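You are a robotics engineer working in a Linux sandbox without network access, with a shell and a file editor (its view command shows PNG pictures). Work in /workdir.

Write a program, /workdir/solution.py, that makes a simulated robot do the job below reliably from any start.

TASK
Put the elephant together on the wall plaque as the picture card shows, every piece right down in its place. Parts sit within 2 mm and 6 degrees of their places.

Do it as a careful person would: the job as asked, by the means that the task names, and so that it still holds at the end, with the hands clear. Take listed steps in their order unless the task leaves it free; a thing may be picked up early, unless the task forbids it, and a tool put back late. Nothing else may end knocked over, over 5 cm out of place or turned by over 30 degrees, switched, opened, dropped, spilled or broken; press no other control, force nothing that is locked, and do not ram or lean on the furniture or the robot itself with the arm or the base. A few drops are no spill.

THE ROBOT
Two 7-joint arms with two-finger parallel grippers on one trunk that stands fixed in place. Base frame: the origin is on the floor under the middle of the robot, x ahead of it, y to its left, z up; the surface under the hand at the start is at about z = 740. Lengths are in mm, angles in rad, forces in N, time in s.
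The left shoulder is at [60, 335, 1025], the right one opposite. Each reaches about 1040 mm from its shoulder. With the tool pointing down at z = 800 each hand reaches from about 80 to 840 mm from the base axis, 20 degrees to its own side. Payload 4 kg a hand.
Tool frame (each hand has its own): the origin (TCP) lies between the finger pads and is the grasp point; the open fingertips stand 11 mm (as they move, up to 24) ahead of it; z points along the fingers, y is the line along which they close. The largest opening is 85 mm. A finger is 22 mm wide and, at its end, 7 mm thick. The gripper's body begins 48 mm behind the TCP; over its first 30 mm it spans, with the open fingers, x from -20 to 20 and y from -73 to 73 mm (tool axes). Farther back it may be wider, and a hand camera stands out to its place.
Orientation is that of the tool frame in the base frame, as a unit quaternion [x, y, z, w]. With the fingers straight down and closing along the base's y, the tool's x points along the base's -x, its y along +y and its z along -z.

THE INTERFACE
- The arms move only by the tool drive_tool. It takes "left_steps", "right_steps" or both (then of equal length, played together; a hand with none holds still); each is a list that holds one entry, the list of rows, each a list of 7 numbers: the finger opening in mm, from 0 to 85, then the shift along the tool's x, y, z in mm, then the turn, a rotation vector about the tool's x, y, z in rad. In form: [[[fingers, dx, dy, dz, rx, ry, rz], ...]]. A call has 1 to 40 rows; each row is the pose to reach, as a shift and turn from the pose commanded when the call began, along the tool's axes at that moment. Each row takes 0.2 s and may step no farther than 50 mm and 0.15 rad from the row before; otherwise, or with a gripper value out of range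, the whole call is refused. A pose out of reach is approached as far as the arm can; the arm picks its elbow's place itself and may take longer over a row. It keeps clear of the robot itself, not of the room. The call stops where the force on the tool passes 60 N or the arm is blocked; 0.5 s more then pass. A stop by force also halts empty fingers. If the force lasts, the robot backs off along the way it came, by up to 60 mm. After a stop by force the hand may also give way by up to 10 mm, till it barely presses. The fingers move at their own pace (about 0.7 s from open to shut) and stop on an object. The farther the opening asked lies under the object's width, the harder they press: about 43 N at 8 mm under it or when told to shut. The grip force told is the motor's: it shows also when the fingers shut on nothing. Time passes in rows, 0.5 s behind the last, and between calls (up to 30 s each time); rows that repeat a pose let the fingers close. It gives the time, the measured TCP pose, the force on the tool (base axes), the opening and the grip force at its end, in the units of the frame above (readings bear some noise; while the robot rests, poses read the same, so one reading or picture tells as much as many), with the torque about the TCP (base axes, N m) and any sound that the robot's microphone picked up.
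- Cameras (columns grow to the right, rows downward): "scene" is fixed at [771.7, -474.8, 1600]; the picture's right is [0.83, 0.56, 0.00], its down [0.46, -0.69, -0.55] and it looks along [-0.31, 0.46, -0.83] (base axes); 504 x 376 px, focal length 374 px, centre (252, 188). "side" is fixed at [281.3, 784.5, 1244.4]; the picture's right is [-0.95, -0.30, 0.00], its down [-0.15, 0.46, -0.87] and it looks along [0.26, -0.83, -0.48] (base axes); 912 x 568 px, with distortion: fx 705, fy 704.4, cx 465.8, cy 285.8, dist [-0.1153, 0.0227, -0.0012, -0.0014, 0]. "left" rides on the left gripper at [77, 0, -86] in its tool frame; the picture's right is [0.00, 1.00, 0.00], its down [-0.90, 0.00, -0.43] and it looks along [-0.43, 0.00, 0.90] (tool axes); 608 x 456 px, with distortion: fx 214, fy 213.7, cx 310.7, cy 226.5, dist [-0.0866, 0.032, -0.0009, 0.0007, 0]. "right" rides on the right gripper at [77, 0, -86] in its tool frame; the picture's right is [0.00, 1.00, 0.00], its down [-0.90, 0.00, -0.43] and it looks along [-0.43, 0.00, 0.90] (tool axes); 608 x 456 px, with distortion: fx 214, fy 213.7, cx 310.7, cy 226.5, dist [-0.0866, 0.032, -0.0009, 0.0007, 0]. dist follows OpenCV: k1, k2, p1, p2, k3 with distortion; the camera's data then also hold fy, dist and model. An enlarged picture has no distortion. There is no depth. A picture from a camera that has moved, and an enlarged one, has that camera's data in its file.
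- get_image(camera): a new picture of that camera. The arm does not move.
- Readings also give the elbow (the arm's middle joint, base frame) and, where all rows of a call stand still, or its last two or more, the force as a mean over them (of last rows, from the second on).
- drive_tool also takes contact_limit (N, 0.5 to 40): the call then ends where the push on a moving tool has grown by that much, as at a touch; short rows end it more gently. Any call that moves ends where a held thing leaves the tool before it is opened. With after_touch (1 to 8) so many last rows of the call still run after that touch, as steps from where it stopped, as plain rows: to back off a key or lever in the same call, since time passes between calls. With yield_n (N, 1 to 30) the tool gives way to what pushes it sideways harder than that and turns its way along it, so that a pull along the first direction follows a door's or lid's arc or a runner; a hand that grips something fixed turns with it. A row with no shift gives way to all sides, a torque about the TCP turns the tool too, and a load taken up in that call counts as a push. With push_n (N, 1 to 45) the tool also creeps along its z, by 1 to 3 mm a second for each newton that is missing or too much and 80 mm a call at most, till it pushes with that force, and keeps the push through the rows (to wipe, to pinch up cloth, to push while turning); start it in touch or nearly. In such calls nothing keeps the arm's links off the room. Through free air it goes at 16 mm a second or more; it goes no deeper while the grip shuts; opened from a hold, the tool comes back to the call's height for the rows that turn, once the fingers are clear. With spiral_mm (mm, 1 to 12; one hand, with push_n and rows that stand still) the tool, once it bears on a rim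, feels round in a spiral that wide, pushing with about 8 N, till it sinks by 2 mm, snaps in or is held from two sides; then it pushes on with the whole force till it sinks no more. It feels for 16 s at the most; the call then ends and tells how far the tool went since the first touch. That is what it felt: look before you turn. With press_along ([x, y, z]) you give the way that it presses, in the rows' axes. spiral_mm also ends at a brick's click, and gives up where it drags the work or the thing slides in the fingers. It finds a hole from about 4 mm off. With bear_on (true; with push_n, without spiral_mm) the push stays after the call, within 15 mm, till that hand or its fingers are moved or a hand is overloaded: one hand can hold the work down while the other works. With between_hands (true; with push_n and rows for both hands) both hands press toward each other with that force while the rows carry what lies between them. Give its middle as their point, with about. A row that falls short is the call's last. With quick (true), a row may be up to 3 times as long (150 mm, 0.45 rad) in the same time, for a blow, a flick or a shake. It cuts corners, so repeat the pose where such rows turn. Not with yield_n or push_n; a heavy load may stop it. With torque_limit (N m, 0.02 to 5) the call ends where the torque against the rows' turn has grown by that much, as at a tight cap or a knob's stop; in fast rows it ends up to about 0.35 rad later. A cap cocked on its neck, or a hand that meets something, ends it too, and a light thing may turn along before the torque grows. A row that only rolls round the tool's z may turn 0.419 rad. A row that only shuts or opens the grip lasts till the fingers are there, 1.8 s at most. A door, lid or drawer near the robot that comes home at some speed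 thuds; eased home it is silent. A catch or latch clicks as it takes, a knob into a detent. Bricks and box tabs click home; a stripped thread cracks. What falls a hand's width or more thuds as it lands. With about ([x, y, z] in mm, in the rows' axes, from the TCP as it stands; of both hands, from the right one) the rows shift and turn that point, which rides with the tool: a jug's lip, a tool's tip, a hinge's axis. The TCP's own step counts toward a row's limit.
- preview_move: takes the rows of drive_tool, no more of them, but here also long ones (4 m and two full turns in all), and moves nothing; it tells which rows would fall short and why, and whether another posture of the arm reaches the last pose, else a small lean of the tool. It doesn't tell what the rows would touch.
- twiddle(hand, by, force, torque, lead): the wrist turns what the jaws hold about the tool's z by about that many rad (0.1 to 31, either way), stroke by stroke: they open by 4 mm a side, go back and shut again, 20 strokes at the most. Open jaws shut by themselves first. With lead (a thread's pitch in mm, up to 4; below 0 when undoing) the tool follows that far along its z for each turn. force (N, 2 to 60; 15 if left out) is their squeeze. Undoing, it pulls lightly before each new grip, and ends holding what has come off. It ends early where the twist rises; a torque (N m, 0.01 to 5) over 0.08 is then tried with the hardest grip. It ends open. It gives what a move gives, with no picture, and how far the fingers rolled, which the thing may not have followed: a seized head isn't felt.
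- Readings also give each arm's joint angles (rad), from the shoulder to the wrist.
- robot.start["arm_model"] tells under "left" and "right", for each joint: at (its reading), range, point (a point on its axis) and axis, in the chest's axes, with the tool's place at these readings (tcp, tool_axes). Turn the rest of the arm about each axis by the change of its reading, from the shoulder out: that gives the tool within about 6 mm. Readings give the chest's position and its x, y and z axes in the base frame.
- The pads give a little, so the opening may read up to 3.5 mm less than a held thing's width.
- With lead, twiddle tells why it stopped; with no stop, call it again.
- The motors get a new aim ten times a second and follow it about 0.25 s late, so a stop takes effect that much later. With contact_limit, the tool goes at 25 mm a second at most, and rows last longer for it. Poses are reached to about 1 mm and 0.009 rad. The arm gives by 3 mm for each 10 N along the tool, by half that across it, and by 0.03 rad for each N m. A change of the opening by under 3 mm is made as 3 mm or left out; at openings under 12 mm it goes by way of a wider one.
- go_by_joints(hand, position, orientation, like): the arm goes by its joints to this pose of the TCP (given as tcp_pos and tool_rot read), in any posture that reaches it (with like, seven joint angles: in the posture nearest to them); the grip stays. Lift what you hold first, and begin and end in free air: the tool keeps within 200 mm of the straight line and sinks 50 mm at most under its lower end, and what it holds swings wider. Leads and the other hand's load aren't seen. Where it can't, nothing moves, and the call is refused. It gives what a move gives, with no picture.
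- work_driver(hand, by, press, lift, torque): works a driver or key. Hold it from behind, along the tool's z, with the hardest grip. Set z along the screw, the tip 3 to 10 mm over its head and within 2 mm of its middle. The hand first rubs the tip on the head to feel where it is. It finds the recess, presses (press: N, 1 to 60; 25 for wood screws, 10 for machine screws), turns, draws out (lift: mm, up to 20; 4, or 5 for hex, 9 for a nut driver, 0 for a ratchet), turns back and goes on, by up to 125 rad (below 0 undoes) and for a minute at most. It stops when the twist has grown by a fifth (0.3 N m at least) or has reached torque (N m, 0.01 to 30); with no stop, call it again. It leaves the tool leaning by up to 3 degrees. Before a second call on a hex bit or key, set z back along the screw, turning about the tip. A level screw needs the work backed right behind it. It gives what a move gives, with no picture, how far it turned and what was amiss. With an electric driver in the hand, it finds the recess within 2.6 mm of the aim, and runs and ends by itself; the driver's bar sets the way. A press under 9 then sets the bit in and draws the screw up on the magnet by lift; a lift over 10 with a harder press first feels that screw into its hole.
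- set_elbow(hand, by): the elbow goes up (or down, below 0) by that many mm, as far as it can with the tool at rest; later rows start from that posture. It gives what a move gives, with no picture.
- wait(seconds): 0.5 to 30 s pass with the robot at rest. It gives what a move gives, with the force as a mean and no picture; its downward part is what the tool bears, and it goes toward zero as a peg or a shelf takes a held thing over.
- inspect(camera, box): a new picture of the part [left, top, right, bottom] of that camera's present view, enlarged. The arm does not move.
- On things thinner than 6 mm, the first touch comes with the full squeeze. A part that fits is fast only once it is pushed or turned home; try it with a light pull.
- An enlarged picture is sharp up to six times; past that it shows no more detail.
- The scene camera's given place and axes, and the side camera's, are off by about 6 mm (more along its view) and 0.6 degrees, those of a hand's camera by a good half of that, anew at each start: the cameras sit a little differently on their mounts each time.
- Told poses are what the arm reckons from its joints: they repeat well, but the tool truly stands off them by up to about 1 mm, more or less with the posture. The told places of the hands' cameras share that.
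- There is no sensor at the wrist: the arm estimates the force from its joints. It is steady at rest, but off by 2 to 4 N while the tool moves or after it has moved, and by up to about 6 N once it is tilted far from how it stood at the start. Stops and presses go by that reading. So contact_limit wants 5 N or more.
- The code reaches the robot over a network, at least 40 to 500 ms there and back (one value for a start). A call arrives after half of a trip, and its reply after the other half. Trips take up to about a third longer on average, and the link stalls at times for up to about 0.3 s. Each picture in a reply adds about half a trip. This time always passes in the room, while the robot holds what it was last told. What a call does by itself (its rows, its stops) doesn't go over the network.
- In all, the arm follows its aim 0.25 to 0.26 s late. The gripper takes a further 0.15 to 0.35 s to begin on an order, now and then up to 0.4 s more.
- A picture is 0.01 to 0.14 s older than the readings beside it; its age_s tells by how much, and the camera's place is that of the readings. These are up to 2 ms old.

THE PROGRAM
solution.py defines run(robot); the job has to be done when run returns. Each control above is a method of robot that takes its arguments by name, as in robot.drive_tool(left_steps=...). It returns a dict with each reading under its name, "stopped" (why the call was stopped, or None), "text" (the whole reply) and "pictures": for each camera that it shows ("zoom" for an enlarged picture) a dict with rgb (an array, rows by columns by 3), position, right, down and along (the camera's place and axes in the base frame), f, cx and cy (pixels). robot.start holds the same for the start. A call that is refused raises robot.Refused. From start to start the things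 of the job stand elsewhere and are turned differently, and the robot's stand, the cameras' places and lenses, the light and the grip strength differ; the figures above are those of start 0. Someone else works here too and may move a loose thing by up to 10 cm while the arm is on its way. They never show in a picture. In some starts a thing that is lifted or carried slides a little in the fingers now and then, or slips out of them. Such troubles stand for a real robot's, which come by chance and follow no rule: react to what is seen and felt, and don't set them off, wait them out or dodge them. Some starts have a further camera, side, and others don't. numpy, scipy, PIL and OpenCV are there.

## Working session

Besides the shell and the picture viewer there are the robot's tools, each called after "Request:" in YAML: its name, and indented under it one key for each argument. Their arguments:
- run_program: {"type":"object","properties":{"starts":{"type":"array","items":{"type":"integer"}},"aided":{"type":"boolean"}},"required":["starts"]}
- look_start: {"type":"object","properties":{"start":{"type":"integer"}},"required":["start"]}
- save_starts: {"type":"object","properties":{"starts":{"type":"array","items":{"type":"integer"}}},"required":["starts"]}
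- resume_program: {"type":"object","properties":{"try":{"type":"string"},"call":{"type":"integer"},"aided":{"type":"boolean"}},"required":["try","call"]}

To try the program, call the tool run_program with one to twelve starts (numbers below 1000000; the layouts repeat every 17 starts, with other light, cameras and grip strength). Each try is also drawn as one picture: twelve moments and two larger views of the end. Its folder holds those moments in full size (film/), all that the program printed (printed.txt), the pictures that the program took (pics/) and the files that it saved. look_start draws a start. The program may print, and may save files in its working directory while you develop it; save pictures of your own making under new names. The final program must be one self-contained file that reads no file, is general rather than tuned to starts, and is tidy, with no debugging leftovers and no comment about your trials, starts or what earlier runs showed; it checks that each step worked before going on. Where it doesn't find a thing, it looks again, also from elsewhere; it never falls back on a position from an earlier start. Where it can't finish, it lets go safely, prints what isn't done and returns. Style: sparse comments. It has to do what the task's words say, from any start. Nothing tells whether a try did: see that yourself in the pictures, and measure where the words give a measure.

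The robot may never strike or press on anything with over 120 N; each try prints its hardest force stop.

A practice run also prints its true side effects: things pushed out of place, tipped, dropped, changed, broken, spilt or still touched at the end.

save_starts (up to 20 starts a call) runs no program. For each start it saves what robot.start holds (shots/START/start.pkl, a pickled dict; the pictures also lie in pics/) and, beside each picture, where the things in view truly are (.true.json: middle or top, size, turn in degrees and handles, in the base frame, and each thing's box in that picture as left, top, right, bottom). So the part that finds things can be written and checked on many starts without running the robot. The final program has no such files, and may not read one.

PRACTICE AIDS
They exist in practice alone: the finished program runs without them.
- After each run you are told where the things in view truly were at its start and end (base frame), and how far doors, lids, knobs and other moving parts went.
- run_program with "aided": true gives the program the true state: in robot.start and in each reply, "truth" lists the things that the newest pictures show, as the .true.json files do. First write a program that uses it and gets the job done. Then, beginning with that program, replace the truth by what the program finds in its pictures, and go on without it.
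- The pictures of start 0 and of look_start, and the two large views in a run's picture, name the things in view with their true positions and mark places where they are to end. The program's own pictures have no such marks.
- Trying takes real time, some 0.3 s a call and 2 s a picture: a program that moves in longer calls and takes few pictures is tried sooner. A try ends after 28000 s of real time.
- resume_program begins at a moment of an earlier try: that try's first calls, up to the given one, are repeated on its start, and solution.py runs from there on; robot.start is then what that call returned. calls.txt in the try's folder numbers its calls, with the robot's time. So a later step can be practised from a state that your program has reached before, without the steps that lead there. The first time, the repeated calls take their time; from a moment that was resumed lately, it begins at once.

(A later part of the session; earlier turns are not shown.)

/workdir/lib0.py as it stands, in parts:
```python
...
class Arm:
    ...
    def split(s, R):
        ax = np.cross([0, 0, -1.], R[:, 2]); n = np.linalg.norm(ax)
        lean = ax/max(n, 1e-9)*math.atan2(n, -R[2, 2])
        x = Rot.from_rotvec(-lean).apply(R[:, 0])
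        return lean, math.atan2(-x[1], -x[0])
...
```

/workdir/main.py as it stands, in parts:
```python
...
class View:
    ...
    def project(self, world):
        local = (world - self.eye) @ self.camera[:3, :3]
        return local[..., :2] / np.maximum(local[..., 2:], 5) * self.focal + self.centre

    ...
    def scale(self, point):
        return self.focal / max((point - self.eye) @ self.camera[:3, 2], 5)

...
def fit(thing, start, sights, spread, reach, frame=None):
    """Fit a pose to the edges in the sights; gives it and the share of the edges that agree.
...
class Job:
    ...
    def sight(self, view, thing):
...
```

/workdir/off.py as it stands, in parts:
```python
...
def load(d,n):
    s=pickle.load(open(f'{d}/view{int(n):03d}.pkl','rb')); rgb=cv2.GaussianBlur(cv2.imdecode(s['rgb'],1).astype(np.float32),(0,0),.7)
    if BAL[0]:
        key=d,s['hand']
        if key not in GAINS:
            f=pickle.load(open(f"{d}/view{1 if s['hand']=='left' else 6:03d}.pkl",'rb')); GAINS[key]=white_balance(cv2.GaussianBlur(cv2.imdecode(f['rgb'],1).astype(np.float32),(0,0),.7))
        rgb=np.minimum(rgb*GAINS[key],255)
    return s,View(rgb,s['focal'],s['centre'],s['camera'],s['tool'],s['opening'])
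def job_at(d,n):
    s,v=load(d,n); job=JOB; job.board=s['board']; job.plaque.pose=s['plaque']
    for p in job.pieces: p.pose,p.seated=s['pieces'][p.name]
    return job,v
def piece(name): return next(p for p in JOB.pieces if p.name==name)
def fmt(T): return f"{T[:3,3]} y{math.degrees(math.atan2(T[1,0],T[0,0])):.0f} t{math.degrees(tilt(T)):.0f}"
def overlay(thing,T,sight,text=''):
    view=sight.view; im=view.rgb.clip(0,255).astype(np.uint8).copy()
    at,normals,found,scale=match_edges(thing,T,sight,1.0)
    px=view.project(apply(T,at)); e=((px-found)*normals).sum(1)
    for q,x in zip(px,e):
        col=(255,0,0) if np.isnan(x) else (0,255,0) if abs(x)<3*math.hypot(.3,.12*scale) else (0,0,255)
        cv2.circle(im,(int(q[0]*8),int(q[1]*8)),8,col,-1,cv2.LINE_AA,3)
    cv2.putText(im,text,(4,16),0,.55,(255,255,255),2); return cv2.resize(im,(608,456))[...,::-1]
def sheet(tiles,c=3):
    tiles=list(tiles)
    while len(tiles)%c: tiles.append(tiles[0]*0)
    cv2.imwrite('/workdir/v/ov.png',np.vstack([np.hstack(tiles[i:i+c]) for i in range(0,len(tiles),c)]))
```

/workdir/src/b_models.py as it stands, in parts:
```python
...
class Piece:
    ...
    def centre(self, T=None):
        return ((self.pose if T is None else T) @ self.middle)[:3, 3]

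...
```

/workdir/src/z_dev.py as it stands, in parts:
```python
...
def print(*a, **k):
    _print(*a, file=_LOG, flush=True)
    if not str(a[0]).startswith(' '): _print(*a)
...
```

Request:
run_program:
  starts: [63,68,69,70,71,73,74,75,76,77,78,79]
  aided: true

```text
start 63: the program ran to its end; ended at 464 s after 272 calls; force stops 0; side effects: none; picture: runs/035_start63/film.png
truly, at the start (base frame, mm): body piece middle [553.0, 244.0, 762.0], turned 167.0 degrees; head piece middle [542.0, -190.0, 762.0], turned -38.0 degrees; trunk piece middle [604.0, -292.0, 756.0], turned -65.0 degrees; front leg piece middle [653.0, 324.0, 756.0], turned 164.0 degrees; hind leg piece middle [660.0, -212.0, 756.0], turned -124.0 degrees; tail piece middle [676.0, 173.0, 756.0], turned -125.0 degrees; ear piece middle [774.0, 216.0, 753.0], turned 170.0 degrees; saddle cloth piece middle [728.0, -335.0, 753.0], turned -3.0 degrees; mirror boss middle [757.0, -273.0, 757.0], turned -102.0 degrees; wall plaque middle [640.0, -10.0, 754.0], turned -90.0 degrees; cream project board middle [690.0, -10.0, 744.0], turned -90.0 degrees
truly, at the end (base frame, mm): body piece middle [657.0, -31.0, 768.0], turned -90.0 degrees; head piece middle [670.0, 40.0, 768.0], turned -90.0 degrees; trunk piece middle [670.0, 81.0, 762.0], turned -90.0 degrees; front leg piece middle [602.0, 1.0, 762.0], turned -90.0 degrees; hind leg piece middle [602.0, -70.0, 762.0], turned -90.0 degrees; tail piece middle [643.0, -96.0, 762.0], turned -90.0 degrees; ear piece middle [665.0, 23.0, 776.0], turned -90.0 degrees; saddle cloth piece middle [660.0, -35.0, 776.0], turned -91.0 degrees; mirror boss middle [655.0, -34.0, 780.0], turned -102.0 degrees
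The elephant is together.
calls 272 pics 97 cpu 26.428814714

start 68: the program ran to its end; ended at 518 s after 271 calls; force stops 0; side effects: none; picture: runs/035_start68/film.png
truly, at the start (base frame, mm): body piece middle [468.0, 219.0, 761.0], turned 168.0 degrees; head piece middle [530.0, -150.0, 762.0], turned -140.0 degrees; trunk piece middle [480.0, -291.0, 756.0], turned 91.0 degrees; front leg piece middle [610.0, 336.0, 756.0], turned -10.0 degrees; hind leg piece middle [615.0, -146.0, 756.0], turned 50.0 degrees; tail piece middle [626.0, 223.0, 756.0], turned -125.0 degrees; ear piece middle [728.0, 249.0, 753.0], turned -44.0 degrees; saddle cloth piece middle [638.0, -299.0, 753.0], turned 149.0 degrees; mirror boss middle [762.0, -242.0, 757.0], turned 43.0 degrees; wall plaque middle [590.0, 40.0, 754.0], turned -90.0 degrees; cream project board middle [640.0, 40.0, 744.0], turned -90.0 degrees
truly, at the end (base frame, mm): body piece middle [607.0, 19.0, 768.0], turned -90.0 degrees; head piece middle [620.0, 89.0, 768.0], turned -90.0 degrees; trunk piece middle [620.0, 130.0, 762.0], turned -90.0 degrees; front leg piece middle [551.0, 52.0, 762.0], turned -90.0 degrees; hind leg piece middle [552.0, -21.0, 762.0], turned -90.0 degrees; tail piece middle [593.0, -46.0, 762.0], turned -90.0 degrees; ear piece middle [616.0, 73.0, 776.0], turned -90.0 degrees; saddle cloth piece middle [610.0, 15.0, 776.0], turned -90.0 degrees; mirror boss middle [605.0, 15.0, 780.0], turned 43.0 degrees
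The elephant is together.
calls 271 pics 96 cpu 26.460955493

start 69: the program ran to its end; ended at 447 s after 273 calls; force stops 0; side effects: none; picture: runs/035_start69/film.png
truly, at the start (base frame, mm): body piece middle [489.0, 318.0, 762.0], turned 108.0 degrees; head piece middle [523.0, -143.0, 762.0], turned 11.0 degrees; trunk piece middle [499.0, -291.0, 756.0], turned -80.0 degrees; front leg piece middle [610.0, 336.0, 756.0], turned -10.0 degrees; hind leg piece middle [657.0, -164.0, 756.0], turned -148.0 degrees; tail piece middle [667.0, 259.0, 756.0], turned -2.0 degrees; ear piece middle [744.0, 300.0, 753.0], turned -171.0 degrees; saddle cloth piece middle [621.0, -284.0, 753.0], turned -34.0 degrees; mirror boss middle [728.0, -195.0, 757.0], turned -54.0 degrees; wall plaque middle [590.0, 40.0, 754.0], turned -90.0 degrees; cream project board middle [640.0, 40.0, 744.0], turned -90.0 degrees
truly, at the end (base frame, mm): body piece middle [607.0, 19.0, 768.0], turned -90.0 degrees; head piece middle [619.0, 89.0, 768.0], turned -90.0 degrees; trunk piece middle [620.0, 130.0, 762.0], turned -90.0 degrees; front leg piece middle [551.0, 51.0, 762.0], turned -90.0 degrees; hind leg piece middle [552.0, -21.0, 762.0], turned -90.0 degrees; tail piece middle [593.0, -47.0, 762.0], turned -90.0 degrees; ear piece middle [615.0, 73.0, 776.0], turned -90.0 degrees; saddle cloth piece middle [609.0, 15.0, 776.0], turned -90.0 degrees; mirror boss middle [603.0, 16.0, 780.0], turned -54.0 degrees
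The elephant is together.
calls 273 pics 96 cpu 24.647024463

start 70: the program ran to its end; ended at 456 s after 291 calls; force stops 0; side effects: none; picture: runs/035_start70/film.png
truly, at the start (base frame, mm): body piece middle [485.0, 335.0, 762.0], turned 125.0 degrees; head piece middle [519.0, -81.0, 762.0], turned -96.0 degrees; trunk piece middle [479.0, -258.0, 755.0], turned 109.0 degrees; front leg piece middle [610.0, 386.0, 756.0], turned -10.0 degrees; hind leg piece middle [596.0, -76.0, 756.0], turned -178.0 degrees; tail piece middle [617.0, 302.0, 756.0], turned -89.0 degrees; ear piece middle [723.0, 329.0, 753.0], turned 139.0 degrees; saddle cloth piece middle [677.0, -203.0, 753.0], turned -132.0 degrees; mirror boss middle [558.0, -233.0, 757.0], turned -93.0 degrees; wall plaque middle [590.0, 90.0, 754.0], turned -90.0 degrees; cream project board middle [640.0, 90.0, 744.0], turned -90.0 degrees
truly, at the end (base frame, mm): body piece middle [607.0, 69.0, 768.0], turned -90.0 degrees; head piece middle [619.0, 139.0, 768.0], turned -90.0 degrees; trunk piece middle [619.0, 180.0, 762.0], turned -90.0 degrees; front leg piece middle [552.0, 101.0, 762.0], turned -90.0 degrees; hind leg piece middle [552.0, 30.0, 762.0], turned -90.0 degrees; tail piece middle [592.0, 3.0, 762.0], turned -91.0 degrees; ear piece middle [615.0, 123.0, 776.0], turned -90.0 degrees; saddle cloth piece middle [610.0, 66.0, 776.0], turned -90.0 degrees; mirror boss middle [604.0, 65.0, 780.0], turned -93.0 degrees
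The elephant is together.
calls 291 pics 100 cpu 27.309201818

start 71: the program ran to its end; ended at 430 s after 277 calls; force stops 0; side effects: none; picture: runs/035_start71/film.png
truly, at the start (base frame, mm): body piece middle [505.0, 282.0, 762.0], turned -151.0 degrees; head piece middle [520.0, -171.0, 762.0], turned -163.0 degrees; trunk piece middle [488.0, -262.0, 756.0], turned 20.0 degrees; front leg piece middle [610.0, 336.0, 756.0], turned -10.0 degrees; hind leg piece middle [615.0, -146.0, 756.0], turned 50.0 degrees; tail piece middle [626.0, 223.0, 756.0], turned -125.0 degrees; ear piece middle [726.0, 308.0, 753.0], turned -163.0 degrees; saddle cloth piece middle [634.0, -235.0, 753.0], turned -55.0 degrees; mirror boss middle [753.0, -191.0, 757.0], turned -81.0 degrees; wall plaque middle [590.0, 40.0, 754.0], turned -90.0 degrees; cream project board middle [640.0, 40.0, 744.0], turned -90.0 degrees
truly, at the end (base frame, mm): body piece middle [607.0, 20.0, 768.0], turned -90.0 degrees; head piece middle [620.0, 90.0, 768.0], turned -90.0 degrees; trunk piece middle [620.0, 131.0, 762.0], turned -90.0 degrees; front leg piece middle [552.0, 51.0, 762.0], turned -90.0 degrees; hind leg piece middle [552.0, -20.0, 762.0], turned -90.0 degrees; tail piece middle [593.0, -46.0, 762.0], turned -90.0 degrees; ear piece middle [616.0, 73.0, 776.0], turned -90.0 degrees; saddle cloth piece middle [610.0, 16.0, 776.0], turned -90.0 degrees; mirror boss middle [605.0, 16.0, 780.0], turned -81.0 degrees
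The elephant is together.
calls 277 pics 98 cpu 24.765333743

start 73: the program ran to its end; ended at 779 s after 412 calls; force stops 0; side effects: none; picture: runs/035_start73/film.png
truly, at the start (base frame, mm): body piece middle [518.0, 316.0, 762.0], turned 130.0 degrees; head piece middle [500.0, -135.0, 762.0], turned -69.0 degrees; trunk piece middle [496.0, -277.0, 756.0], turned 98.0 degrees; front leg piece middle [610.0, 336.0, 756.0], turned -10.0 degrees; hind leg piece middle [615.0, -146.0, 756.0], turned 50.0 degrees; tail piece middle [654.0, 216.0, 756.0], turned 92.0 degrees; ear piece middle [741.0, 291.0, 753.0], turned -80.0 degrees; saddle cloth piece middle [668.0, -235.0, 753.0], turned -59.0 degrees; mirror boss middle [764.0, -209.0, 757.0], turned 157.0 degrees; wall plaque middle [590.0, 40.0, 754.0], turned -90.0 degrees; cream project board middle [640.0, 40.0, 744.0], turned -90.0 degrees
truly, at the end (base frame, mm): body piece middle [607.0, 19.0, 768.0], turned -90.0 degrees; head piece middle [619.0, 90.0, 768.0], turned -90.0 degrees; trunk piece middle [620.0, 131.0, 762.0], turned -90.0 degrees; front leg piece middle [552.0, 51.0, 762.0], turned -90.0 degrees; hind leg piece middle [553.0, -21.0, 762.0], turned -90.0 degrees; tail piece middle [594.0, -47.0, 762.0], turned -90.0 degrees; ear piece middle [615.0, 74.0, 776.0], turned -90.0 degrees; saddle cloth piece middle [610.0, 16.0, 776.0], turned -90.0 degrees; mirror boss middle [604.0, 15.0, 780.0], turned 156.0 degrees
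tail: it slipped out of the fingers; looking again
tail: it slipped out of the fingers; looking again
hind leg: it slipped out of the fingers; looking again
mirror boss: it slipped out of the fingers; looking again
The elephant is together.
calls 412 pics 136 cpu 103.839342022

start 74: the program ran to its end; ended at 667 s after 375 calls; force stops 0; side effects: none; picture: runs/035_start74/film.png
truly, at the start (base frame, mm): body piece middle [568.0, 185.0, 762.0], turned -30.0 degrees; head piece middle [516.0, -196.0, 760.0], turned -67.0 degrees; trunk piece middle [582.0, -325.0, 756.0], turned 123.0 degrees; front leg piece middle [660.0, 286.0, 756.0], turned -10.0 degrees; hind leg piece middle [650.0, -178.0, 756.0], turned -97.0 degrees; tail piece middle [751.0, 160.0, 756.0], turned -146.0 degrees; ear piece middle [771.0, 245.0, 753.0], turned -148.0 degrees; saddle cloth piece middle [684.0, -286.0, 753.0], turned -55.0 degrees; mirror boss middle [808.0, -281.0, 757.0], turned 107.0 degrees; wall plaque middle [640.0, -10.0, 754.0], turned -90.0 degrees; cream project board middle [690.0, -10.0, 744.0], turned -90.0 degrees
truly, at the end (base frame, mm): body piece middle [657.0, -30.0, 768.0], turned -90.0 degrees; head piece middle [669.0, 39.0, 768.0], turned -90.0 degrees; trunk piece middle [670.0, 80.0, 762.0], turned -90.0 degrees; front leg piece middle [602.0, 1.0, 762.0], turned -90.0 degrees; hind leg piece middle [602.0, -71.0, 762.0], turned -90.0 degrees; tail piece middle [643.0, -97.0, 762.0], turned -91.0 degrees; ear piece middle [665.0, 23.0, 776.0], turned -90.0 degrees; saddle cloth piece middle [659.0, -35.0, 776.0], turned -90.0 degrees; mirror boss middle [654.0, -35.0, 780.0], turned 107.0 degrees
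ear: it slipped out of the fingers; looking again
ear: it is not where it was; looking again
ear: it is not where it was; looking again
ear: it is not where it was; looking again
The elephant is together.
calls 375 pics 133 cpu 86.749933357

start 75: the program ran to its end; ended at 488 s after 288 calls; force stops 0; side effects: none; picture: runs/035_start75/film.png
truly, at the start (base frame, mm): body piece middle [502.0, 355.0, 762.0], turned -11.0 degrees; head piece middle [506.0, -96.0, 762.0], turned 133.0 degrees; trunk piece middle [511.0, -207.0, 756.0], turned -57.0 degrees; front leg piece middle [610.0, 386.0, 756.0], turned -10.0 degrees; hind leg piece middle [647.0, -77.0, 756.0], turned -91.0 degrees; tail piece middle [626.0, 273.0, 756.0], turned -125.0 degrees; ear piece middle [727.0, 350.0, 753.0], turned 175.0 degrees; saddle cloth piece middle [634.0, -186.0, 753.0], turned -55.0 degrees; mirror boss middle [703.0, -201.0, 757.0], turned -65.0 degrees; wall plaque middle [590.0, 90.0, 754.0], turned -90.0 degrees; cream project board middle [640.0, 90.0, 744.0], turned -90.0 degrees; picture card middle [929.0, 13.0, 873.0], turned -91.0 degrees
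truly, at the end (base frame, mm): body piece middle [607.0, 69.0, 768.0], turned -90.0 degrees; head piece middle [619.0, 139.0, 768.0], turned -91.0 degrees; trunk piece middle [619.0, 180.0, 762.0], turned -90.0 degrees; front leg piece middle [552.0, 101.0, 762.0], turned -90.0 degrees; hind leg piece middle [553.0, 29.0, 762.0], turned -90.0 degrees; tail piece middle [593.0, 3.0, 762.0], turned -90.0 degrees; ear piece middle [615.0, 123.0, 776.0], turned -90.0 degrees; saddle cloth piece middle [610.0, 64.0, 776.0], turned -90.0 degrees; mirror boss middle [604.0, 65.0, 780.0], turned -64.0 degrees
The elephant is together.
calls 288 pics 103 cpu 26.86855457

start 76: the program ran to its end; ended at 474 s after 296 calls; force stops 0; side effects: none; picture: runs/035_start76/film.png
truly, at the start (base frame, mm): body piece middle [501.0, 242.0, 762.0], turned -27.0 degrees; head piece middle [530.0, -150.0, 762.0], turned -140.0 degrees; trunk piece middle [551.0, -301.0, 756.0], turned -153.0 degrees; front leg piece middle [610.0, 336.0, 756.0], turned -10.0 degrees; hind leg piece middle [640.0, -156.0, 756.0], turned 100.0 degrees; tail piece middle [640.0, 243.0, 756.0], turned -57.0 degrees; ear piece middle [739.0, 256.0, 753.0], turned -73.0 degrees; saddle cloth piece middle [715.0, -249.0, 753.0], turned -75.0 degrees; mirror boss middle [451.0, -146.0, 750.0], turned 85.0 degrees; wall plaque middle [590.0, 40.0, 754.0], turned -90.0 degrees; cream project board middle [640.0, 40.0, 744.0], turned -90.0 degrees
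truly, at the end (base frame, mm): body piece middle [607.0, 19.0, 768.0], turned -90.0 degrees; head piece middle [619.0, 89.0, 768.0], turned -91.0 degrees; trunk piece middle [620.0, 131.0, 762.0], turned -90.0 degrees; front leg piece middle [551.0, 52.0, 762.0], turned -90.0 degrees; hind leg piece middle [552.0, -21.0, 762.0], turned -90.0 degrees; tail piece middle [593.0, -46.0, 762.0], turned -90.0 degrees; ear piece middle [614.0, 73.0, 776.0], turned -89.0 degrees; saddle cloth piece middle [610.0, 15.0, 776.0], turned -90.0 degrees; mirror boss middle [604.0, 15.0, 780.0], turned 29.0 degrees
The elephant is together.
calls 296 pics 100 cpu 29.192797212

start 77: the program ran to its end; ended at 434 s after 280 calls; force stops 0; side effects: none; picture: runs/035_start77/film.png
truly, at the start (base frame, mm): body piece middle [522.0, 291.0, 762.0], turned 103.0 degrees; head piece middle [510.0, -169.0, 762.0], turned -176.0 degrees; trunk piece middle [517.0, -264.0, 756.0], turned 112.0 degrees; front leg piece middle [597.0, 375.0, 756.0], turned 26.0 degrees; hind leg piece middle [615.0, -146.0, 756.0], turned 50.0 degrees; tail piece middle [626.0, 223.0, 756.0], turned -125.0 degrees; ear piece middle [739.0, 307.0, 753.0], turned -6.0 degrees; saddle cloth piece middle [659.0, -291.0, 753.0], turned -135.0 degrees; mirror boss middle [653.0, -211.0, 757.0], turned 111.0 degrees; wall plaque middle [590.0, 40.0, 754.0], turned -90.0 degrees; cream project board middle [640.0, 40.0, 744.0], turned -90.0 degrees
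truly, at the end (base frame, mm): body piece middle [607.0, 20.0, 768.0], turned -90.0 degrees; head piece middle [619.0, 90.0, 768.0], turned -90.0 degrees; trunk piece middle [620.0, 131.0, 762.0], turned -90.0 degrees; front leg piece middle [552.0, 52.0, 762.0], turned -90.0 degrees; hind leg piece middle [552.0, -20.0, 762.0], turned -90.0 degrees; tail piece middle [593.0, -46.0, 762.0], turned -90.0 degrees; ear piece middle [615.0, 73.0, 776.0], turned -90.0 degrees; saddle cloth piece middle [609.0, 16.0, 776.0], turned -90.0 degrees; mirror boss middle [604.0, 16.0, 780.0], turned 112.0 degrees
The elephant is together.
calls 280 pics 97 cpu 27.057413401

start 78: the program ran to its end; ended at 554 s after 321 calls; force stops 0; side effects: none; picture: runs/035_start78/film.png
truly, at the start (base frame, mm): body piece middle [463.0, 235.0, 760.0], turned -47.0 degrees; head piece middle [485.0, -144.0, 762.0], turned -44.0 degrees; trunk piece middle [490.0, -308.0, 754.0], turned 144.0 degrees; front leg piece middle [610.0, 336.0, 756.0], turned -10.0 degrees; hind leg piece middle [658.0, -177.0, 756.0], turned 127.0 degrees; tail piece middle [626.0, 223.0, 756.0], turned -125.0 degrees; ear piece middle [702.0, 270.0, 753.0], turned -119.0 degrees; saddle cloth piece middle [669.0, -253.0, 753.0], turned 5.0 degrees; mirror boss middle [773.0, -232.0, 757.0], turned -125.0 degrees; wall plaque middle [590.0, 40.0, 754.0], turned -90.0 degrees; cream project board middle [640.0, 40.0, 744.0], turned -90.0 degrees
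truly, at the end (base frame, mm): body piece middle [607.0, 20.0, 768.0], turned -90.0 degrees; head piece middle [620.0, 90.0, 768.0], turned -89.0 degrees; trunk piece middle [620.0, 131.0, 762.0], turned -90.0 degrees; front leg piece middle [552.0, 52.0, 762.0], turned -90.0 degrees; hind leg piece middle [553.0, -20.0, 762.0], turned -90.0 degrees; tail piece middle [594.0, -46.0, 762.0], turned -90.0 degrees; ear piece middle [617.0, 74.0, 776.0], turned -90.0 degrees; saddle cloth piece middle [610.0, 16.0, 776.0], turned -90.0 degrees; mirror boss middle [604.0, 16.0, 780.0], turned -125.0 degrees
body: it slipped out of the fingers; looking again
mirror boss: the fingers did not close on it; looking again
The elephant is together.
calls 321 pics 109 cpu 33.810482811

start 79: the program ran to its end; ended at 521 s after 300 calls; force stops 0; side effects: none; picture: runs/035_start79/film.png
truly, at the start (base frame, mm): body piece middle [501.0, 285.0, 762.0], turned -156.0 degrees; head piece middle [503.0, -160.0, 762.0], turned 104.0 degrees; trunk piece middle [486.0, -246.0, 756.0], turned 104.0 degrees; front leg piece middle [604.0, 379.0, 756.0], turned -52.0 degrees; hind leg piece middle [615.0, -146.0, 756.0], turned 50.0 degrees; tail piece middle [693.0, 203.0, 756.0], turned -105.0 degrees; ear piece middle [743.0, 269.0, 753.0], turned -156.0 degrees; saddle cloth piece middle [634.0, -235.0, 753.0], turned -55.0 degrees; mirror boss middle [711.0, -228.0, 757.0], turned -109.0 degrees; wall plaque middle [590.0, 40.0, 754.0], turned -90.0 degrees; cream project board middle [640.0, 40.0, 744.0], turned -90.0 degrees
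truly, at the end (base frame, mm): body piece middle [607.0, 19.0, 768.0], turned -90.0 degrees; head piece middle [620.0, 90.0, 768.0], turned -90.0 degrees; trunk piece middle [620.0, 130.0, 762.0], turned -90.0 degrees; front leg piece middle [552.0, 51.0, 762.0], turned -89.0 degrees; hind leg piece middle [553.0, -21.0, 762.0], turned -90.0 degrees; tail piece middle [593.0, -47.0, 762.0], turned -90.0 degrees; ear piece middle [616.0, 73.0, 776.0], turned -90.0 degrees; saddle cloth piece middle [610.0, 15.0, 776.0], turned -90.0 degrees; mirror boss middle [605.0, 15.0, 780.0], turned -108.0 degrees
The elephant is together.
calls 300 pics 105 cpu 31.000881709
```

```bash
cd /workdir && grep "seat_in ear" runs/035_start76/log.txt; grep "best_fit plaque" runs/035_start76/log.txt | sed -n '1p;$p' | cut -c1-100; echo; awk '/ear: it slipped/{f=1} f' runs/035_start74/log.txt | grep -E "^ plan|^ spot_pieces .|^[a-z]|resting_pose ear.*share (0.[6-9]|1)" | cut -c1-125 | head -70; echo; grep -B12 -m1 "did not close" runs/035_start78/log.txt | cut -c1-160 | sed 's/j567 \[[^]]*\]//'; grep -A40 "did not close" runs/035_start78/log.txt | grep "spot_pieces ." | head -2
```

```text
   fit250 seat_in ear pics [74, 75] share 0.97 -> [615.9  74.5 769.8] yaw -89.8 tilt 0.2 d [ 0.1  -0.7   0.12] [-0.   -0.    0.19]
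 seat_in ear seated True rel [ 0.36 -0.87 -0.03] [0.17 0.   0.2 ] cpu 0.1
   fit400 seat_in ear pics [99, 100] share 0.74 -> [616.8  73.8 769.8] yaw -89.8 tilt 0.2 d [ 0.15 -0.62  0.43] [0.   0.   0.32]
 seat_in ear seated True rel [ 0.42 -0.8  -0.03] [ 0.08 -0.07  0.34] cpu 0.3
   fit11 best_fit plaque pics [10] share 0.98 -> [590.2  40.5 758.6] yaw -90.1 tilt 0.1 d [ 0.46  0.
   fit385 best_fit plaque pics [100] share 0.99 -> [590.6  40.6 758.4] yaw -90.1 tilt 0.1 d [ 0.51  

ear: it slipped out of the fingers; looking again
   fit313 resting_pose ear pics [72] share 0.73 -> [672.8  21.2 772.9] yaw -71.5 tilt 4.5 d [-0.31 -0.32  1.92] [-3.71  2.62 
   fit314 resting_pose ear pics [72] share 0.83 -> [673.2  20.8 774.5] yaw -72.0 tilt 1.6 d [0.49 0.09 1.65] [ 2.17 -2.94 -0.
   fit315 resting_pose ear pics [72] share 0.73 -> [673.3  21.  773.1] yaw -71.8 tilt 0.0 d [-0.15  0.02 -1.41] [0.   0.   0.
 spot_pieces ear: [673.2  20.8 774.5] yaw -72.0 tilt 1.6 cpu 0.3
 spot_pieces  cpu 0.0
 spot_pieces  cpu 0.0
 spot_pieces saddle cloth: [ 685.5 -285.7  745.2] yaw -56.5 tilt 18.4; mirror boss: [ 809.9 -282.2  744.7] yaw 0.0 tilt 0.0 c
 plan ear left cost 3.2 gcost 1 w 30.6 open 45 pitch 0 target [664.  23. 797.] cpu 0.0
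   fit366 resting_pose ear pics [77, 78] share 0.60 -> [672.1  23.4 779.3] yaw -62.8 tilt 39.5 d [ 0.  0. -0.] [ 0.01 -0.01  
   fit392 resting_pose ear pics [77, 78] share 0.63 -> [672.1  23.4 779.3] yaw -62.8 tilt 39.5 d [ 1.05  2.03 -1.53] [13.56 -
   fit393 resting_pose ear pics [77, 78] share 0.63 -> [672.1  23.4 779.3] yaw -62.8 tilt 39.5 d [ 0.    0.   -0.01] [ 0.04 -
 spot_pieces ear: [672.1  23.4 779.3] yaw -62.8 tilt 39.5 cpu 7.9
 plan ear right cost 8.8 gcost 6 w 46.2 open 68 pitch 17 target [ 556. -179.  773.] cpu 0.0
 spot_pieces  cpu 7.7
ear: it is not where it was; looking again
   fit499 resting_pose ear pics [81] share 0.73 -> [672.4  19.1 777.4] yaw -71.7 tilt 6.3 d [ 1.28 -0.72  6.69] [ 1.29 -6.15 
   fit500 resting_pose ear pics [81] share 0.82 -> [672.1  19.9 777.4] yaw -71.9 tilt 2.0 d [-0.84 -0.06  0.05] [ 0.57  6.9  
   fit501 resting_pose ear pics [81] share 0.77 -> [672.3  20.3 774.8] yaw -72.1 tilt 0.0 d [-0.38  0.43 -2.59] [-0.    0.   
 spot_pieces ear: [672.3  20.3 774.8] yaw -72.1 tilt 0.0 cpu 0.2
 spot_pieces  cpu 0.0
 spot_pieces  cpu 0.0
 spot_pieces saddle cloth: [ 685.3 -284.9  748.5] yaw -55.0 tilt 0.0; mirror boss: [ 810.4 -281.8  743.3] yaw 0.0 tilt 0.0 cp
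 plan ear right cost 3.1 gcost 1 w 30.6 open 45 pitch 0 target [664.  22. 796.] cpu 0.0
 spot_pieces  cpu 8.6
ear: it is not where it was; looking again
   fit618 resting_pose ear pics [88] share 0.73 -> [672.7  20.3 772.9] yaw -71.5 tilt 3.7 d [ 1.08 -0.64  1.68] [ 1.1  -3.52 
   fit619 resting_pose ear pics [88] share 0.75 -> [673.2  20.5 773.4] yaw -72.3 tilt 5.8 d [0.09 0.54 0.46] [ 3.24 -0.39 -0.
   fit620 resting_pose ear pics [88] share 0.77 -> [672.6  20.9 773. ] yaw -71.9 tilt 0.0 d [-0.26 -0.15 -0.36] [-0.    0.   
 spot_pieces ear: [672.6  20.9 773. ] yaw -71.9 tilt 0.0 cpu 0.3
 spot_pieces  cpu 0.3
 spot_pieces  cpu 0.0
 spot_pieces mirror boss: [ 810.3 -281.9  743.4] yaw 0.0 tilt 0.0; saddle cloth: [ 685.1 -285.   747.2] yaw -54.6 tilt 0.0 cp
 plan ear right cost 3.1 gcost 1 w 30.6 open 45 pitch 0 target [664.  22. 797.] cpu 0.0
 spot_pieces  cpu 8.5
ear: it is not where it was; looking again
   fit740 resting_pose ear pics [95] share 0.74 -> [672.8  20.2 774.9] yaw -72.0 tilt 5.7 d [-0.03  0.51  4.2 ] [ 5.68 -0.84 
   fit741 resting_pose ear pics [95] share 0.74 -> [672.8  20.5 774.6] yaw -71.9 tilt 5.3 d [-0.26  0.05 -0.27] [-0.39  1.34 
   fit742 resting_pose ear pics [95] share 0.72 -> [672.4  20.5 773. ] yaw -71.7 tilt 0.0 d [-0.38  0.22 -1.83] [0.   0.   0.
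 spot_pieces ear: [672.4  20.5 773. ] yaw -71.7 tilt 0.0 cpu 0.2
 spot_pieces  cpu 0.3
 spot_pieces  cpu 0.0
 spot_pieces saddle cloth: [ 686.9 -285.7  746.1] yaw -55.6 tilt 17.5; mirror boss: [ 809.9 -281.7  744.6] yaw -0.0 tilt 0.0 
 plan ear right cost 3.1 gcost 1 w 30.6 open 45 pitch 0 target [664.  22. 796.] cpu 0.0
   fit839 resting_pose ear pics [100, 101] share 0.61 -> [671.4  22.9 779.1] yaw -62.5 tilt 40.0 d [ 0.01 -0.04 -0.  ] [ 0.01
 spot_pieces ear: [671.4  22.9 779.1] yaw -62.5 tilt 40.0 cpu 8.4
 plan ear right cost 8.8 gcost 6 w 46.2 open 68 pitch 17 target [ 556. -179.  773.] cpu 0.0
   fit860 resting_pose ear pics [101, 102] share 0.97 -> [671.3  23.  778.6] yaw -63.1 tilt 38.9 d [ 0.19 -0.14 -0.53] [-0.3 
 plan ear right cost 1.4 gcost 0 w 30.3 open 52 pitch 0 target [669.  22. 796.] cpu 0.0
   fit863 resting_pose ear pics [104] share 1.00 -> [ 561.7 -185.8  748.2] yaw -67.8 tilt 0.4 d [0.84 0.11 0.28] [-0.33 -0.57
   fit864 resting_pose ear pics [104] share 1.00 -> [ 561.7 -185.7  748.2] yaw -67.8 tilt 0.0 d [-0.02  0.02  0.01] [-0. -0. 
 plan ear right cost 1.4 gcost 0 w 30.3 open 52 pitch 0 target [669.  22. 796.] cpu 0.0
   fit867 resting_pose ear pics [104, 105] share 0.95 -> [ 561.7 -185.7  748.2] yaw -67.8 tilt 0.1 d [-0.06 -0.01 -0.  ] [-0.
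   fit868 resting_pose ear pics [104, 105] share 0.95 -> [ 561.7 -185.7  748.2] yaw -67.8 tilt 0.0 d [-0.  0.  0.] [-0. -0. -
 plan saddle cloth none cpu 0.0
 plan saddle cloth right cost 1.6 gcost 0 w 51.6 open 74 pitch 0 target [662. -35. 794.] cpu 0.0
 plan mirror boss right cost 3.3 gcost 1.5 w 20.0 open 42 pitch 9 target [651. -36. 808.] cpu 0.0
 plan mirror boss right cost 3.3 gcost 1.5 w 20.0 open 42 pitch 9 target [651. -36. 808.] cpu 0.1
   fit954 resting_pose ear pics [132, 133] share 0.69 -> [667.7  22.8 771.5] yaw -90.3 tilt 1.0 d [ 0.1  -0.05  0.59] [ 0.09 
   fit955 resting_pose ear pics [132, 133] share 0.71 -> [667.7  22.8 771.5] yaw -90.3 tilt 0.9 d [ 0.01  0.   -0.01] [-0.03 
   fit956 resting_pose ear pics [132, 133] share 0.69 -> [667.7  22.8 771.5] yaw -90.2 tilt 0.0 d [-0.01  0.   -0.02] [0.  0.
calls 375 pics 133 cpu 86.749933357

   fit379 resting_pose mirror boss pics [92] share 1.00 -> [ 773.9 -232.6  747.5] yaw 0.0 tilt 0.8 d [-1.26  0.63  2.2 ] [ 0.03 -0.84 -0.  ]
   fit380 resting_pose mirror boss pics [92] share 1.00 -> [ 773.6 -232.6  747.5] yaw 0.0 tilt 0.0 d [-0.13 -0.   -0.  ] [ 0. -0. -0.]
 plan mirror boss right cost 3.3 gcost 1.5 w 20.0 open 42 pitch 9 target [602.  14. 808.] cpu 0.0
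   preview every row is in reach
  c273 t479.3 right move<travel n5  at [ 769.9 -235.1  816.7] miss [-0.6 -0.7  0. ] [0.2 0.  0.3] w2.7  o42/42.0 F[0.2, -0.8, 0.5]
   pic93 right f 1042 eye [ 827. -203.  917.] call 274
   fit383 resting_pose mirror boss pics [92, 93] share 0.75 -> [ 772.4 -232.5  748.3] yaw -0.0 tilt 3.2 d [-1.21  0.1   0.79] [-1.65  2.74  0.  ]
   fit384 resting_pose mirror boss pics [92, 93] share 0.75 -> [ 772.4 -232.5  748.2] yaw -0.0 tilt 3.4 d [-0.04 -0.02 -0.15] [-0.11  0.14  0.  ]
   fit385 resting_pose mirror boss pics [92, 93] share 0.95 -> [ 773.2 -232.   750.4] yaw 0.0 tilt 0.0 d [0.31 0.18 2.07] [-0.  0.  0.]
  c275 t481.4 right move<take n4  at [ 769.7 -234.2  809.8] miss [-0.3 -0.4  0.2] [ 0.2 -0.1  0.3] w2.7  o42/42.0 F[0.4, 0.1, 0.7]
  c276 t483.5 right lower<take n7 [7.0] at [ 769.7 -234.7  787.3] miss [-0.3 -0.9 -0.3] [ 0.2 -0.1  0.3] w2.7  o42/42.0 F[0.9, -0.2, -0.6]
  c277 t485.9 right set_fingers<take n5  at [ 770.5 -233.6  791.3] miss [0.6 0.5 3.8] [-0.5  0.2  0.1] w2.7  o11/11.6 F[0.5, -3.0, 2.0]
mirror boss: the fingers did not close on it; looking again
 spot_pieces  cpu 0.0
```

```bash
cd /workdir && grep -A120 "did not close" runs/035_start78/log.txt | grep -E "spot_pieces .*boss|pic[0-9]" | cut -c1-120| head -8; sed -n '274,280p' runs/035_start78/calls.txt | cut -c1-250; cat > v1.py <<'EOF'
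from off import *
tiles=[]
for d,n in (('runs/035_start78',92),('runs/035_start78',93),('runs/035_start78',95),('runs/035_start74',100),('runs/035_start74',101),('runs/035_start74',102)):
    s,v=load(d,n); tiles.append(cv2.resize(v.rgb.astype(np.uint8),(500,375))[...,::-1])
sheet(tiles)
EOF
python3 v1.py
```

```text
   pic94 right f 358 eye [ 591.   40. 1054.] call 282
   pic95 right f 420 eye [ 775. -231. 1003.] call 284
 spot_pieces mirror boss: [ 773.8 -232.8  746.5] yaw 0.0 tilt 0.0 cpu 1.1
   pic96 right f 1007 eye [ 775. -231.  934.] call 286
   pic97 right f 1052 eye [ 818. -189.  916.] call 289
   pic98 right f 1036 eye [ 818. -189.  930.] call 294
   pic99 right f 333 eye [650.  60. 929.] call 296
   pic100 right f 1047 eye [650.  60. 929.] call 297
274 479.5 s inspect
275 481.4 s drive_tool
276 483.5 s drive_tool
277 485.9 s drive_tool
278 488.0 s drive_tool
279 489.8 s drive_tool
280 491.3 s drive_tool
```

View /workdir/v/ov.png

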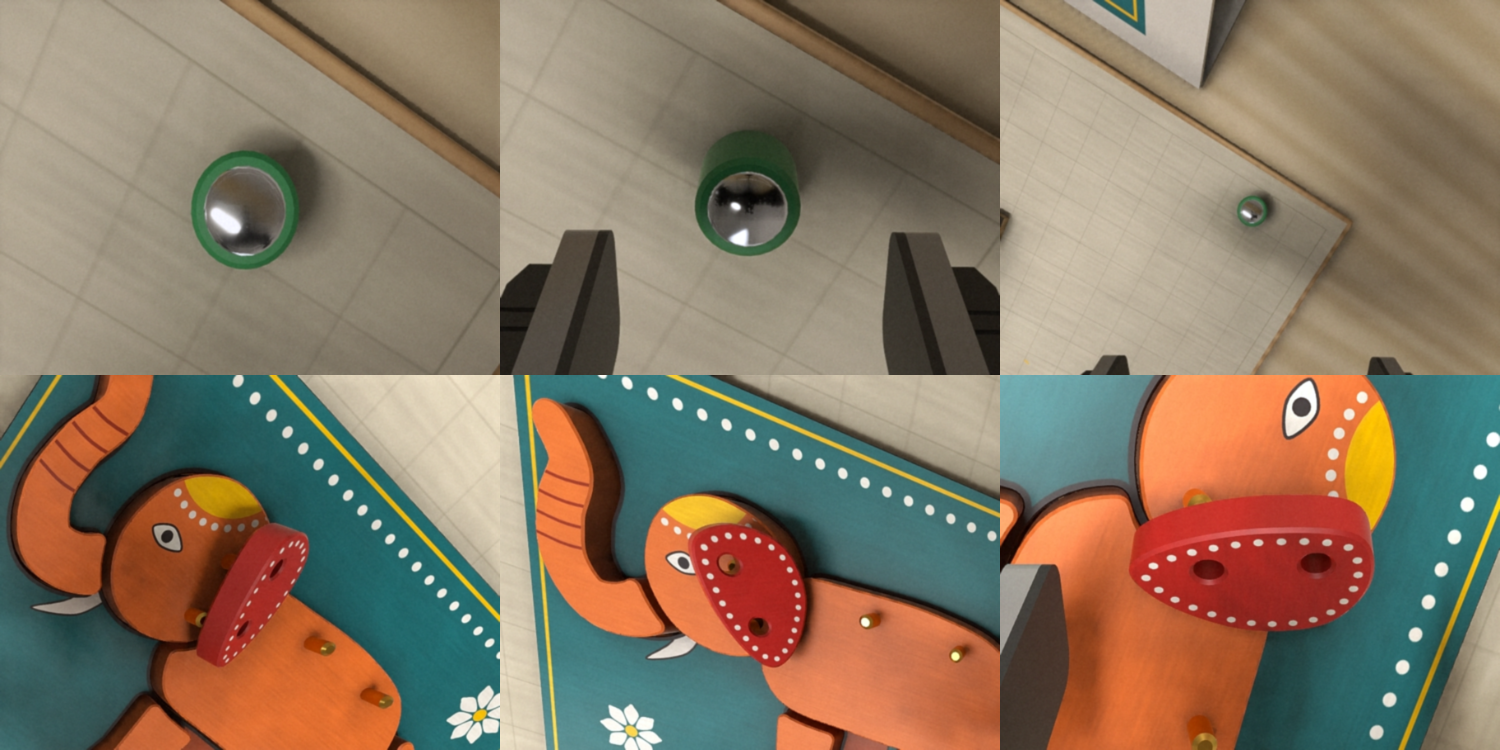

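```bash
cd /workdir && cat > z1.py <<'EOF'
import glob,re,numpy as np
R={}
for d in sorted(glob.glob('runs/03[3-9]*_start*')+glob.glob('runs/02[4-6]*_start*')):
    try: L=open(d+'/log.txt').read().split('\n')
    except: continue
    last=None
    for i,l in enumerate(L):
        m=re.match(r'   fit\d+ resting_pose (.*?) pics \[\d+, \d+\] share (\S+) -> \[(.*?)\] yaw \S+ tilt (\S+)',l)
        if m: last=(m[1],float(m[3].split()[2]),float(m[4]),float(m[2]))
        if 'move<take' in l and last and last[2]==0 and 744<last[1]<753:
            R.setdefault(last[0],[]).append(last[1]-748); last=None
np.set_printoptions(precision=1,suppress=True)
for k,v in R.items(): print(k,len(v),np.percentile(v,[0,5,25,50,75,95,100]))
EOF
python3 z1.py; sed -n 1,215p src/b_models.py | grep -n -A62 "def grasps"
```

```text
tail 64 [-1.1 -0.6 -0.1  0.3  0.6  0.9  1.3]
trunk 70 [-2.4 -1.  -0.2  0.1  0.4  0.8  0.8]
head 63 [-3.8 -2.7 -0.2  0.1  0.4  0.8  0.9]
body 64 [-3.9 -1.4  0.   0.2  0.3  0.6  0.8]
front leg 63 [-0.7 -0.4 -0.1  0.2  0.4  0.9  1.2]
hind leg 66 [-0.7 -0.5 -0.2  0.1  0.3  0.7  0.9]
ear 63 [-1.  -0.5 -0.2  0.2  0.5  0.7  1.2]
saddle cloth 70 [-2.8 -1.8 -0.4  0.   0.3  0.7  0.8]
mirror boss 65 [-1.  -0.6 -0.2  0.   0.4  1.1  2.4]
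120:    def grasps_at(self, x, y, direction, cost):
121-        """Tool poses that close on the outline near a point; the steep ones can turn it over."""
122-        middle = pose((x - self.home[0, 3], y - self.home[1, 3], 0),
123-                      math.radians(direction - 90) * UP)
124-        along, across = ((self.outline - middle[:2, 3]) @ middle[:2, :2]).T
125-        across = across[np.abs(along) <= 11]
126-        middle, width = middle @ pose((0, (across.min() + across.max()) / 2, 0)), np.ptp(across)
127-        free = self.entry + 2 if self.height > self.entry else 2
128-        deep = min(10, -along.min(), along.max())
129-        # Pitch, height of the fingertips' middle, how far they reach past the point, and cost.
130-        ways = [(0, free, 0, 0), (0, self.height - 5.5, 0, 1.5), (0.15, free + 1.1, 0, 1.5),
131-                (0.3, free + 2.8, 0, 3), (0.7, 10, 0, 6), (0.7, 11, -3, 7),
132-                (math.pi / 2, 12, deep - 2, 9), (math.pi / 2, 12, deep - 3.2, 10),
133-                (math.pi - 0.7, self.height - 10, 0, 6)]
134-        for (size, z, past, extra), yaw in itertools.product(ways, (0, math.pi)):
135-            for pitch in {size, -size}:
136-                tips = middle @ tool_pose(z * UP, yaw) @ pose(turn=(0, pitch, 0))
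137-                yield Grasp(cost + extra, tips @ pose((past - fingertip(width - 1)) * UP), width)
138-
139-    def face_grasps(self):
140-        """Tool poses that close on the two faces, for a piece that lies on its side."""
141-        ways = circle((0, 0), 1, 120)
142-        heights = (self.outline @ ways.T).max(0)
143-        stable = heights == minimum_filter1d(heights, 7, mode="wrap")
144-        chosen = np.flatnonzero(stable | (np.arange(len(ways)) % 5 == 0))
145-        for k, side, aside in itertools.product(chosen, (UP, -UP), (0, -18, 18)):
146-            down = np.r_[ways[k], 0]
147-            axes = pose(self.middle[:3, 3], np.transpose([np.cross(side, down), side, down]))
148-            along, _, depth = (at_height(self.outline, 0) @ axes[:3, :3]).T
149-            top = depth[np.abs(along - aside) < 6].min(initial=np.inf)
150-            # The fingertips stay so high that the piece meets the board first when it is leant.
151-            high = min(14, heights[k] - 13 - top)
152-            for bite, extra in ((high, 0), (7, 3)):
153-                if bite > 3.5 and np.isfinite(top):
154-                    yield Grasp(2 + extra + 3.5 * (not stable[k]) + abs(aside) / 20,
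155-                                axes @ pose((aside, 0, top + bite - fingertip(self.height))),
156-                                self.height)
157-
158-
159-def elephant():
160-    """The pieces in the order in which they go on; the slim ones need room for the fingers."""
161-    def dots(centres, radius, kind="mark"):
162-        return [(kind, circle(centre, radius, 24)) for centre in centres]
163-
164-    def leg(side, pinches):
165-        return Piece(side + " leg", pinches, paint=[("yellow", points(side + " band")),
166-                                                    *dots(points(side + " toes"), 2.8)])
167-
168-    tail = Piece("tail", [(91, 4, 17, 0), (93, -6, 10, 0.5), (85, 16, 30, 1), (94, -14, 7, 2),
169-                          (89, 3.4, 107, 3), (89, 3.4, 110, 3)],
170-                 paint=[("mark", points("tuft"))])
171-    trunk = Piece("trunk", [(-102, 37, -10, 0), (-101, 44, -2, 1)])
172-    head = Piece("head", [(-49.3, 29, angle, 0) for angle in range(2, 180, 20)],
173-                 paint=[("yellow", points("cap")), ("mark", points("eye")),
174-                        *dots(points("cap dots"), 1.2)], pegs=points("head pegs"))
175-    body = Piece("body", [(23, 16, 90, 0), (34, 16, 90, 1), (10, 16, 91, 1)],
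176-                 pegs=points("body pegs"))
177-    front = leg("front", [(-11, -40, -1, 0), (-11, -46, -1, 1), (-11, -39, 88, 2)])
178-    hind = leg("hind", [(65, -44, 20, 0), (67, -50, 19, 1), (63, -38, 100, 2)])
179-    on_pegs = dict(height=10.0, floor=11.0, entry=PEG_HEIGHT)
180-    ear = Piece("ear", [(-33.5, 28, 7, 0), (-33.5, 23, 2, 1), (-35, 25, 93, 3)], colour="red",
181-                paint=dots(points("ear dots"), 0.9) + dots(points("head pegs"), 2.9, "hole"),
182-                base=head, **on_pegs)
```

```bash
cd /workdir && cat > v1.py <<'EOF'
from off import *
d='runs/035_start74'; tiles=[]
s,_=load(d,103); 
job,v=job_at(d,102); p=piece('ear'); T=p.pose; print(fmt(T))
for n in (77,78,100,101,102,95):
    _,v=load(d,n); sg=job.sight(v,p); Tn,sh=fit(p,T,[sg],(2,2,2,.05,.05,.05),2.5)
    im=overlay(p,Tn,sg,f'{n} {sh:.2f}'); c=v.project(p.centre(Tn))*608/v.rgb.shape[1]; r=int(v.scale(Tn[:3,3])*40*608/v.rgb.shape[1])
    im=cv2.getRectSubPix(np.ascontiguousarray(im),(2*r,2*r),tuple(map(float,c))); im=cv2.resize(im,(400,400)); cv2.putText(im,f'{n} {sh:.2f}',(4,16),0,.55,(255,255,255),2); tiles.append(im)
sheet(tiles)
EOF
python3 v1.py; grep -E "cand ear True" runs/035_start74/log.txt | cut -c1-260; sed -n 30,119p src/b_models.py
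```

```text
[671.4  22.9 779.1] y-62 t40
   cand ear True [(np.float64(0.81), [671.0, 23.0], 40), (np.float64(0.79), [673.0, 24.0], 40), (np.float64(0.75), [671.0, 25.0], 66), (np.float64(0.75), [673.0, 15.0], 115), (np.float64(0.74), [672.0, 21.0], 180), (np.float64(0.74), [672.0, 15.0], 115), (np.f
   cand ear True [(np.float64(0.81), [672.0, 24.0], 40), (np.float64(0.8), [670.0, 24.0], 40), (np.float64(0.74), [671.0, 22.0], 180), (np.float64(0.74), [670.0, 23.0], 40), (np.float64(0.74), [672.0, 24.0], 40), (np.float64(0.74), [672.0, 16.0], 115), (np.flo
   cand ear True [(np.float64(0.8), [671.0, 24.0], 40), (np.float64(0.79), [672.0, 23.0], 40), (np.float64(0.75), [670.0, 24.0], 66), (np.float64(0.75), [672.0, 15.0], 115), (np.float64(0.74), [671.0, 15.0], 115), (np.float64(0.74), [670.0, 22.0], 40), (np.flo
   cand ear True [(np.float64(0.8), [671.0, 24.0], 40), (np.float64(0.79), [671.0, 24.0], 40), (np.float64(0.76), [670.0, 24.0], 66), (np.float64(0.75), [671.0, 15.0], 115), (np.float64(0.75), [672.0, 15.0], 115), (np.float64(0.74), [671.0, 21.0], 180), (np.fl
   cand ear True [(np.float64(0.8), [671.0, 23.0], 40), (np.float64(0.79), [672.0, 23.0], 40), (np.float64(0.76), [670.0, 24.0], 66), (np.float64(0.75), [672.0, 15.0], 115), (np.float64(0.74), [673.0, 15.0], 115), (np.float64(0.74), [671.0, 21.0], 180), (np.fl
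                 entry=6.0, base=None, paint=(), pegs=()):
        outline = points(name) if outline is None else outline
        moments = cv2.moments(outline.astype(np.float32))
        centre = np.array([moments["m10"], moments["m01"]]) / moments["m00"]
        self.name, self.colour, self.height = name, colour, height
        self.entry, self.base = entry, base
        self.home = pose((*centre, floor))
        self.area = moments["m00"]
        self.outline, self.normals = ring(outline - centre)
        self.round = np.ptp(np.linalg.norm(self.outline, axis=1)) < 0.5
        self.tipping = math.atan2((self.outline @ circle((0, 0), 1).T).max(0).min(), height / 2)
        self.paint = [(kind, mark - centre) for kind, mark in paint]
        self.pegs = [circle(peg - centre, 2.5, 8) for peg in pegs]
        self.points = np.vstack([at_height(self.outline[::3], z) for z in (0, height)])
        self.middle = pose(UP * height / 2)
        self.marks = []
        for kind, mark in self.paint:
            xy, normals = ring(mark, 0.7 if self.round else 1.0)
            inner = depth_in(self.outline, xy) > 1.6
            if kind != "hole":
                size = min(cv2.minAreaRect(mark.astype(np.float32))[1])
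                self.marks.append(flat_edges(xy[inner], -normals[inner], height, size))
        self.grasps = [grasp for pinch in pinches for grasp in self.grasps_at(*pinch)]
        self.grasps += self.face_grasps()
        self.pose, self.seated = None, False

    def centre(self, T=None):
        return ((self.pose if T is None else T) @ self.middle)[:3, 3]

    def attitudes(self, upset):
        """Turns in which the piece may lie, each with the height of its middle over the support."""
        def angles(count):
            return np.arange(count) * 2 * math.pi / count

        leans = [(0, 0, 0)]
        if upset:
            leans += [(math.pi, 0, 0)] + [
                (lean * math.cos(way), lean * math.sin(way), 0)
                for lean in (0.35, 0.7, 1.15, math.pi / 2, 2.0)
                for way in angles(1 if self.round else 12)]
        for lean in leans:
            turn = pose(turn=lean)
            height = -apply(turn, self.points - self.middle[:3, 3])[:, 2].min()
            for yaw in angles(1 if self.round and abs(turn[2, 2]) > 0.99 else 24 if upset else 60):
                yield pose(turn=yaw * UP) @ turn, height

    def edges(self, eye):
        """Silhouette and paint edges as seen from a point in the piece's frame."""
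        h, c, out = self.height, CHAMFER, at_height(self.normals, 0)
        corners = np.array([(-c, h), (0, h - c), (0, c), (-c, 0)])
        faces = unit(np.array([(0, 1), (1, 1), (1, 0), (1, -1), (0, -1.0)]))
        seen_from = at_height(((eye[:2] - self.outline) * self.normals).sum(1)[:, None], eye[2])
        facing = seen_from @ faces.T > (corners[[0, 0, 1, 2, 3]] * faces).sum(1)
        parts = list(self.marks) if eye[2] > h + 0.3 * np.linalg.norm(eye[:2]) else []
        for k, (inset, z) in enumerate(corners):
            rim = flat_edges(self.outline + inset * self.normals, self.normals, z, np.inf)
            across, upward = faces[k] + faces[k + 1]
            rim = rim._replace(out=unit(across * out + upward * UP))
            parts.append(select(rim, facing[:, k] != facing[:, k + 1]))
        for i in np.flatnonzero(facing[:, 2] != np.roll(facing[:, 2], 1)):
            line = grid(self.outline[i, :1], self.outline[i, 1:], np.arange(2.5, h - 2, 1.5))
            parts.append(Edges(line, 0 * line + UP, 0 * line + out[i], np.full(len(line), np.inf)))
        edges = join(parts)
        if self.round:
            behind_mirror = unit(edges.at[:, :2]) @ unit(eye - h * UP)[:2] < -0.12
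            return select(edges, ~behind_mirror | (edges.at[:, 2] < h - c))
        return edges

    def draw(self, canvas, view, T):
        eye = apply(np.linalg.inv(T), view.eye)
        low, high = (view.project(apply(T, at_height(self.outline, z))) for z in (0, self.height))
        facing = ((eye[:2] - self.outline) * self.normals).sum(1) > 0
        cuts = np.flatnonzero(facing != np.roll(facing, 1))
        for first, last in zip(cuts, np.roll(cuts, -1)):
            wall = np.arange(first, first + (last - first) % len(low) + 1) % len(low)
            fill(canvas, np.vstack([low[wall], high[wall[::-1]]]))
        fill(canvas, low)
        fill(canvas, high)

    def labels(self, view, T, shape):
        """A picture of the piece: 1 for its own colour, 2 for yellow paint, 3 for other marks."""
        canvas = np.zeros(shape, np.uint8)
        self.draw(canvas, view, T)
        if apply(np.linalg.inv(T), view.eye)[2] > self.height:
            for kind, mark in self.paint:
                if np.ptp(mark[:, 0]) > 4:
                    fill(canvas, view.project(apply(T, at_height(mark, self.height))),
                         2 if kind == "yellow" else 3)
        return canvas
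```

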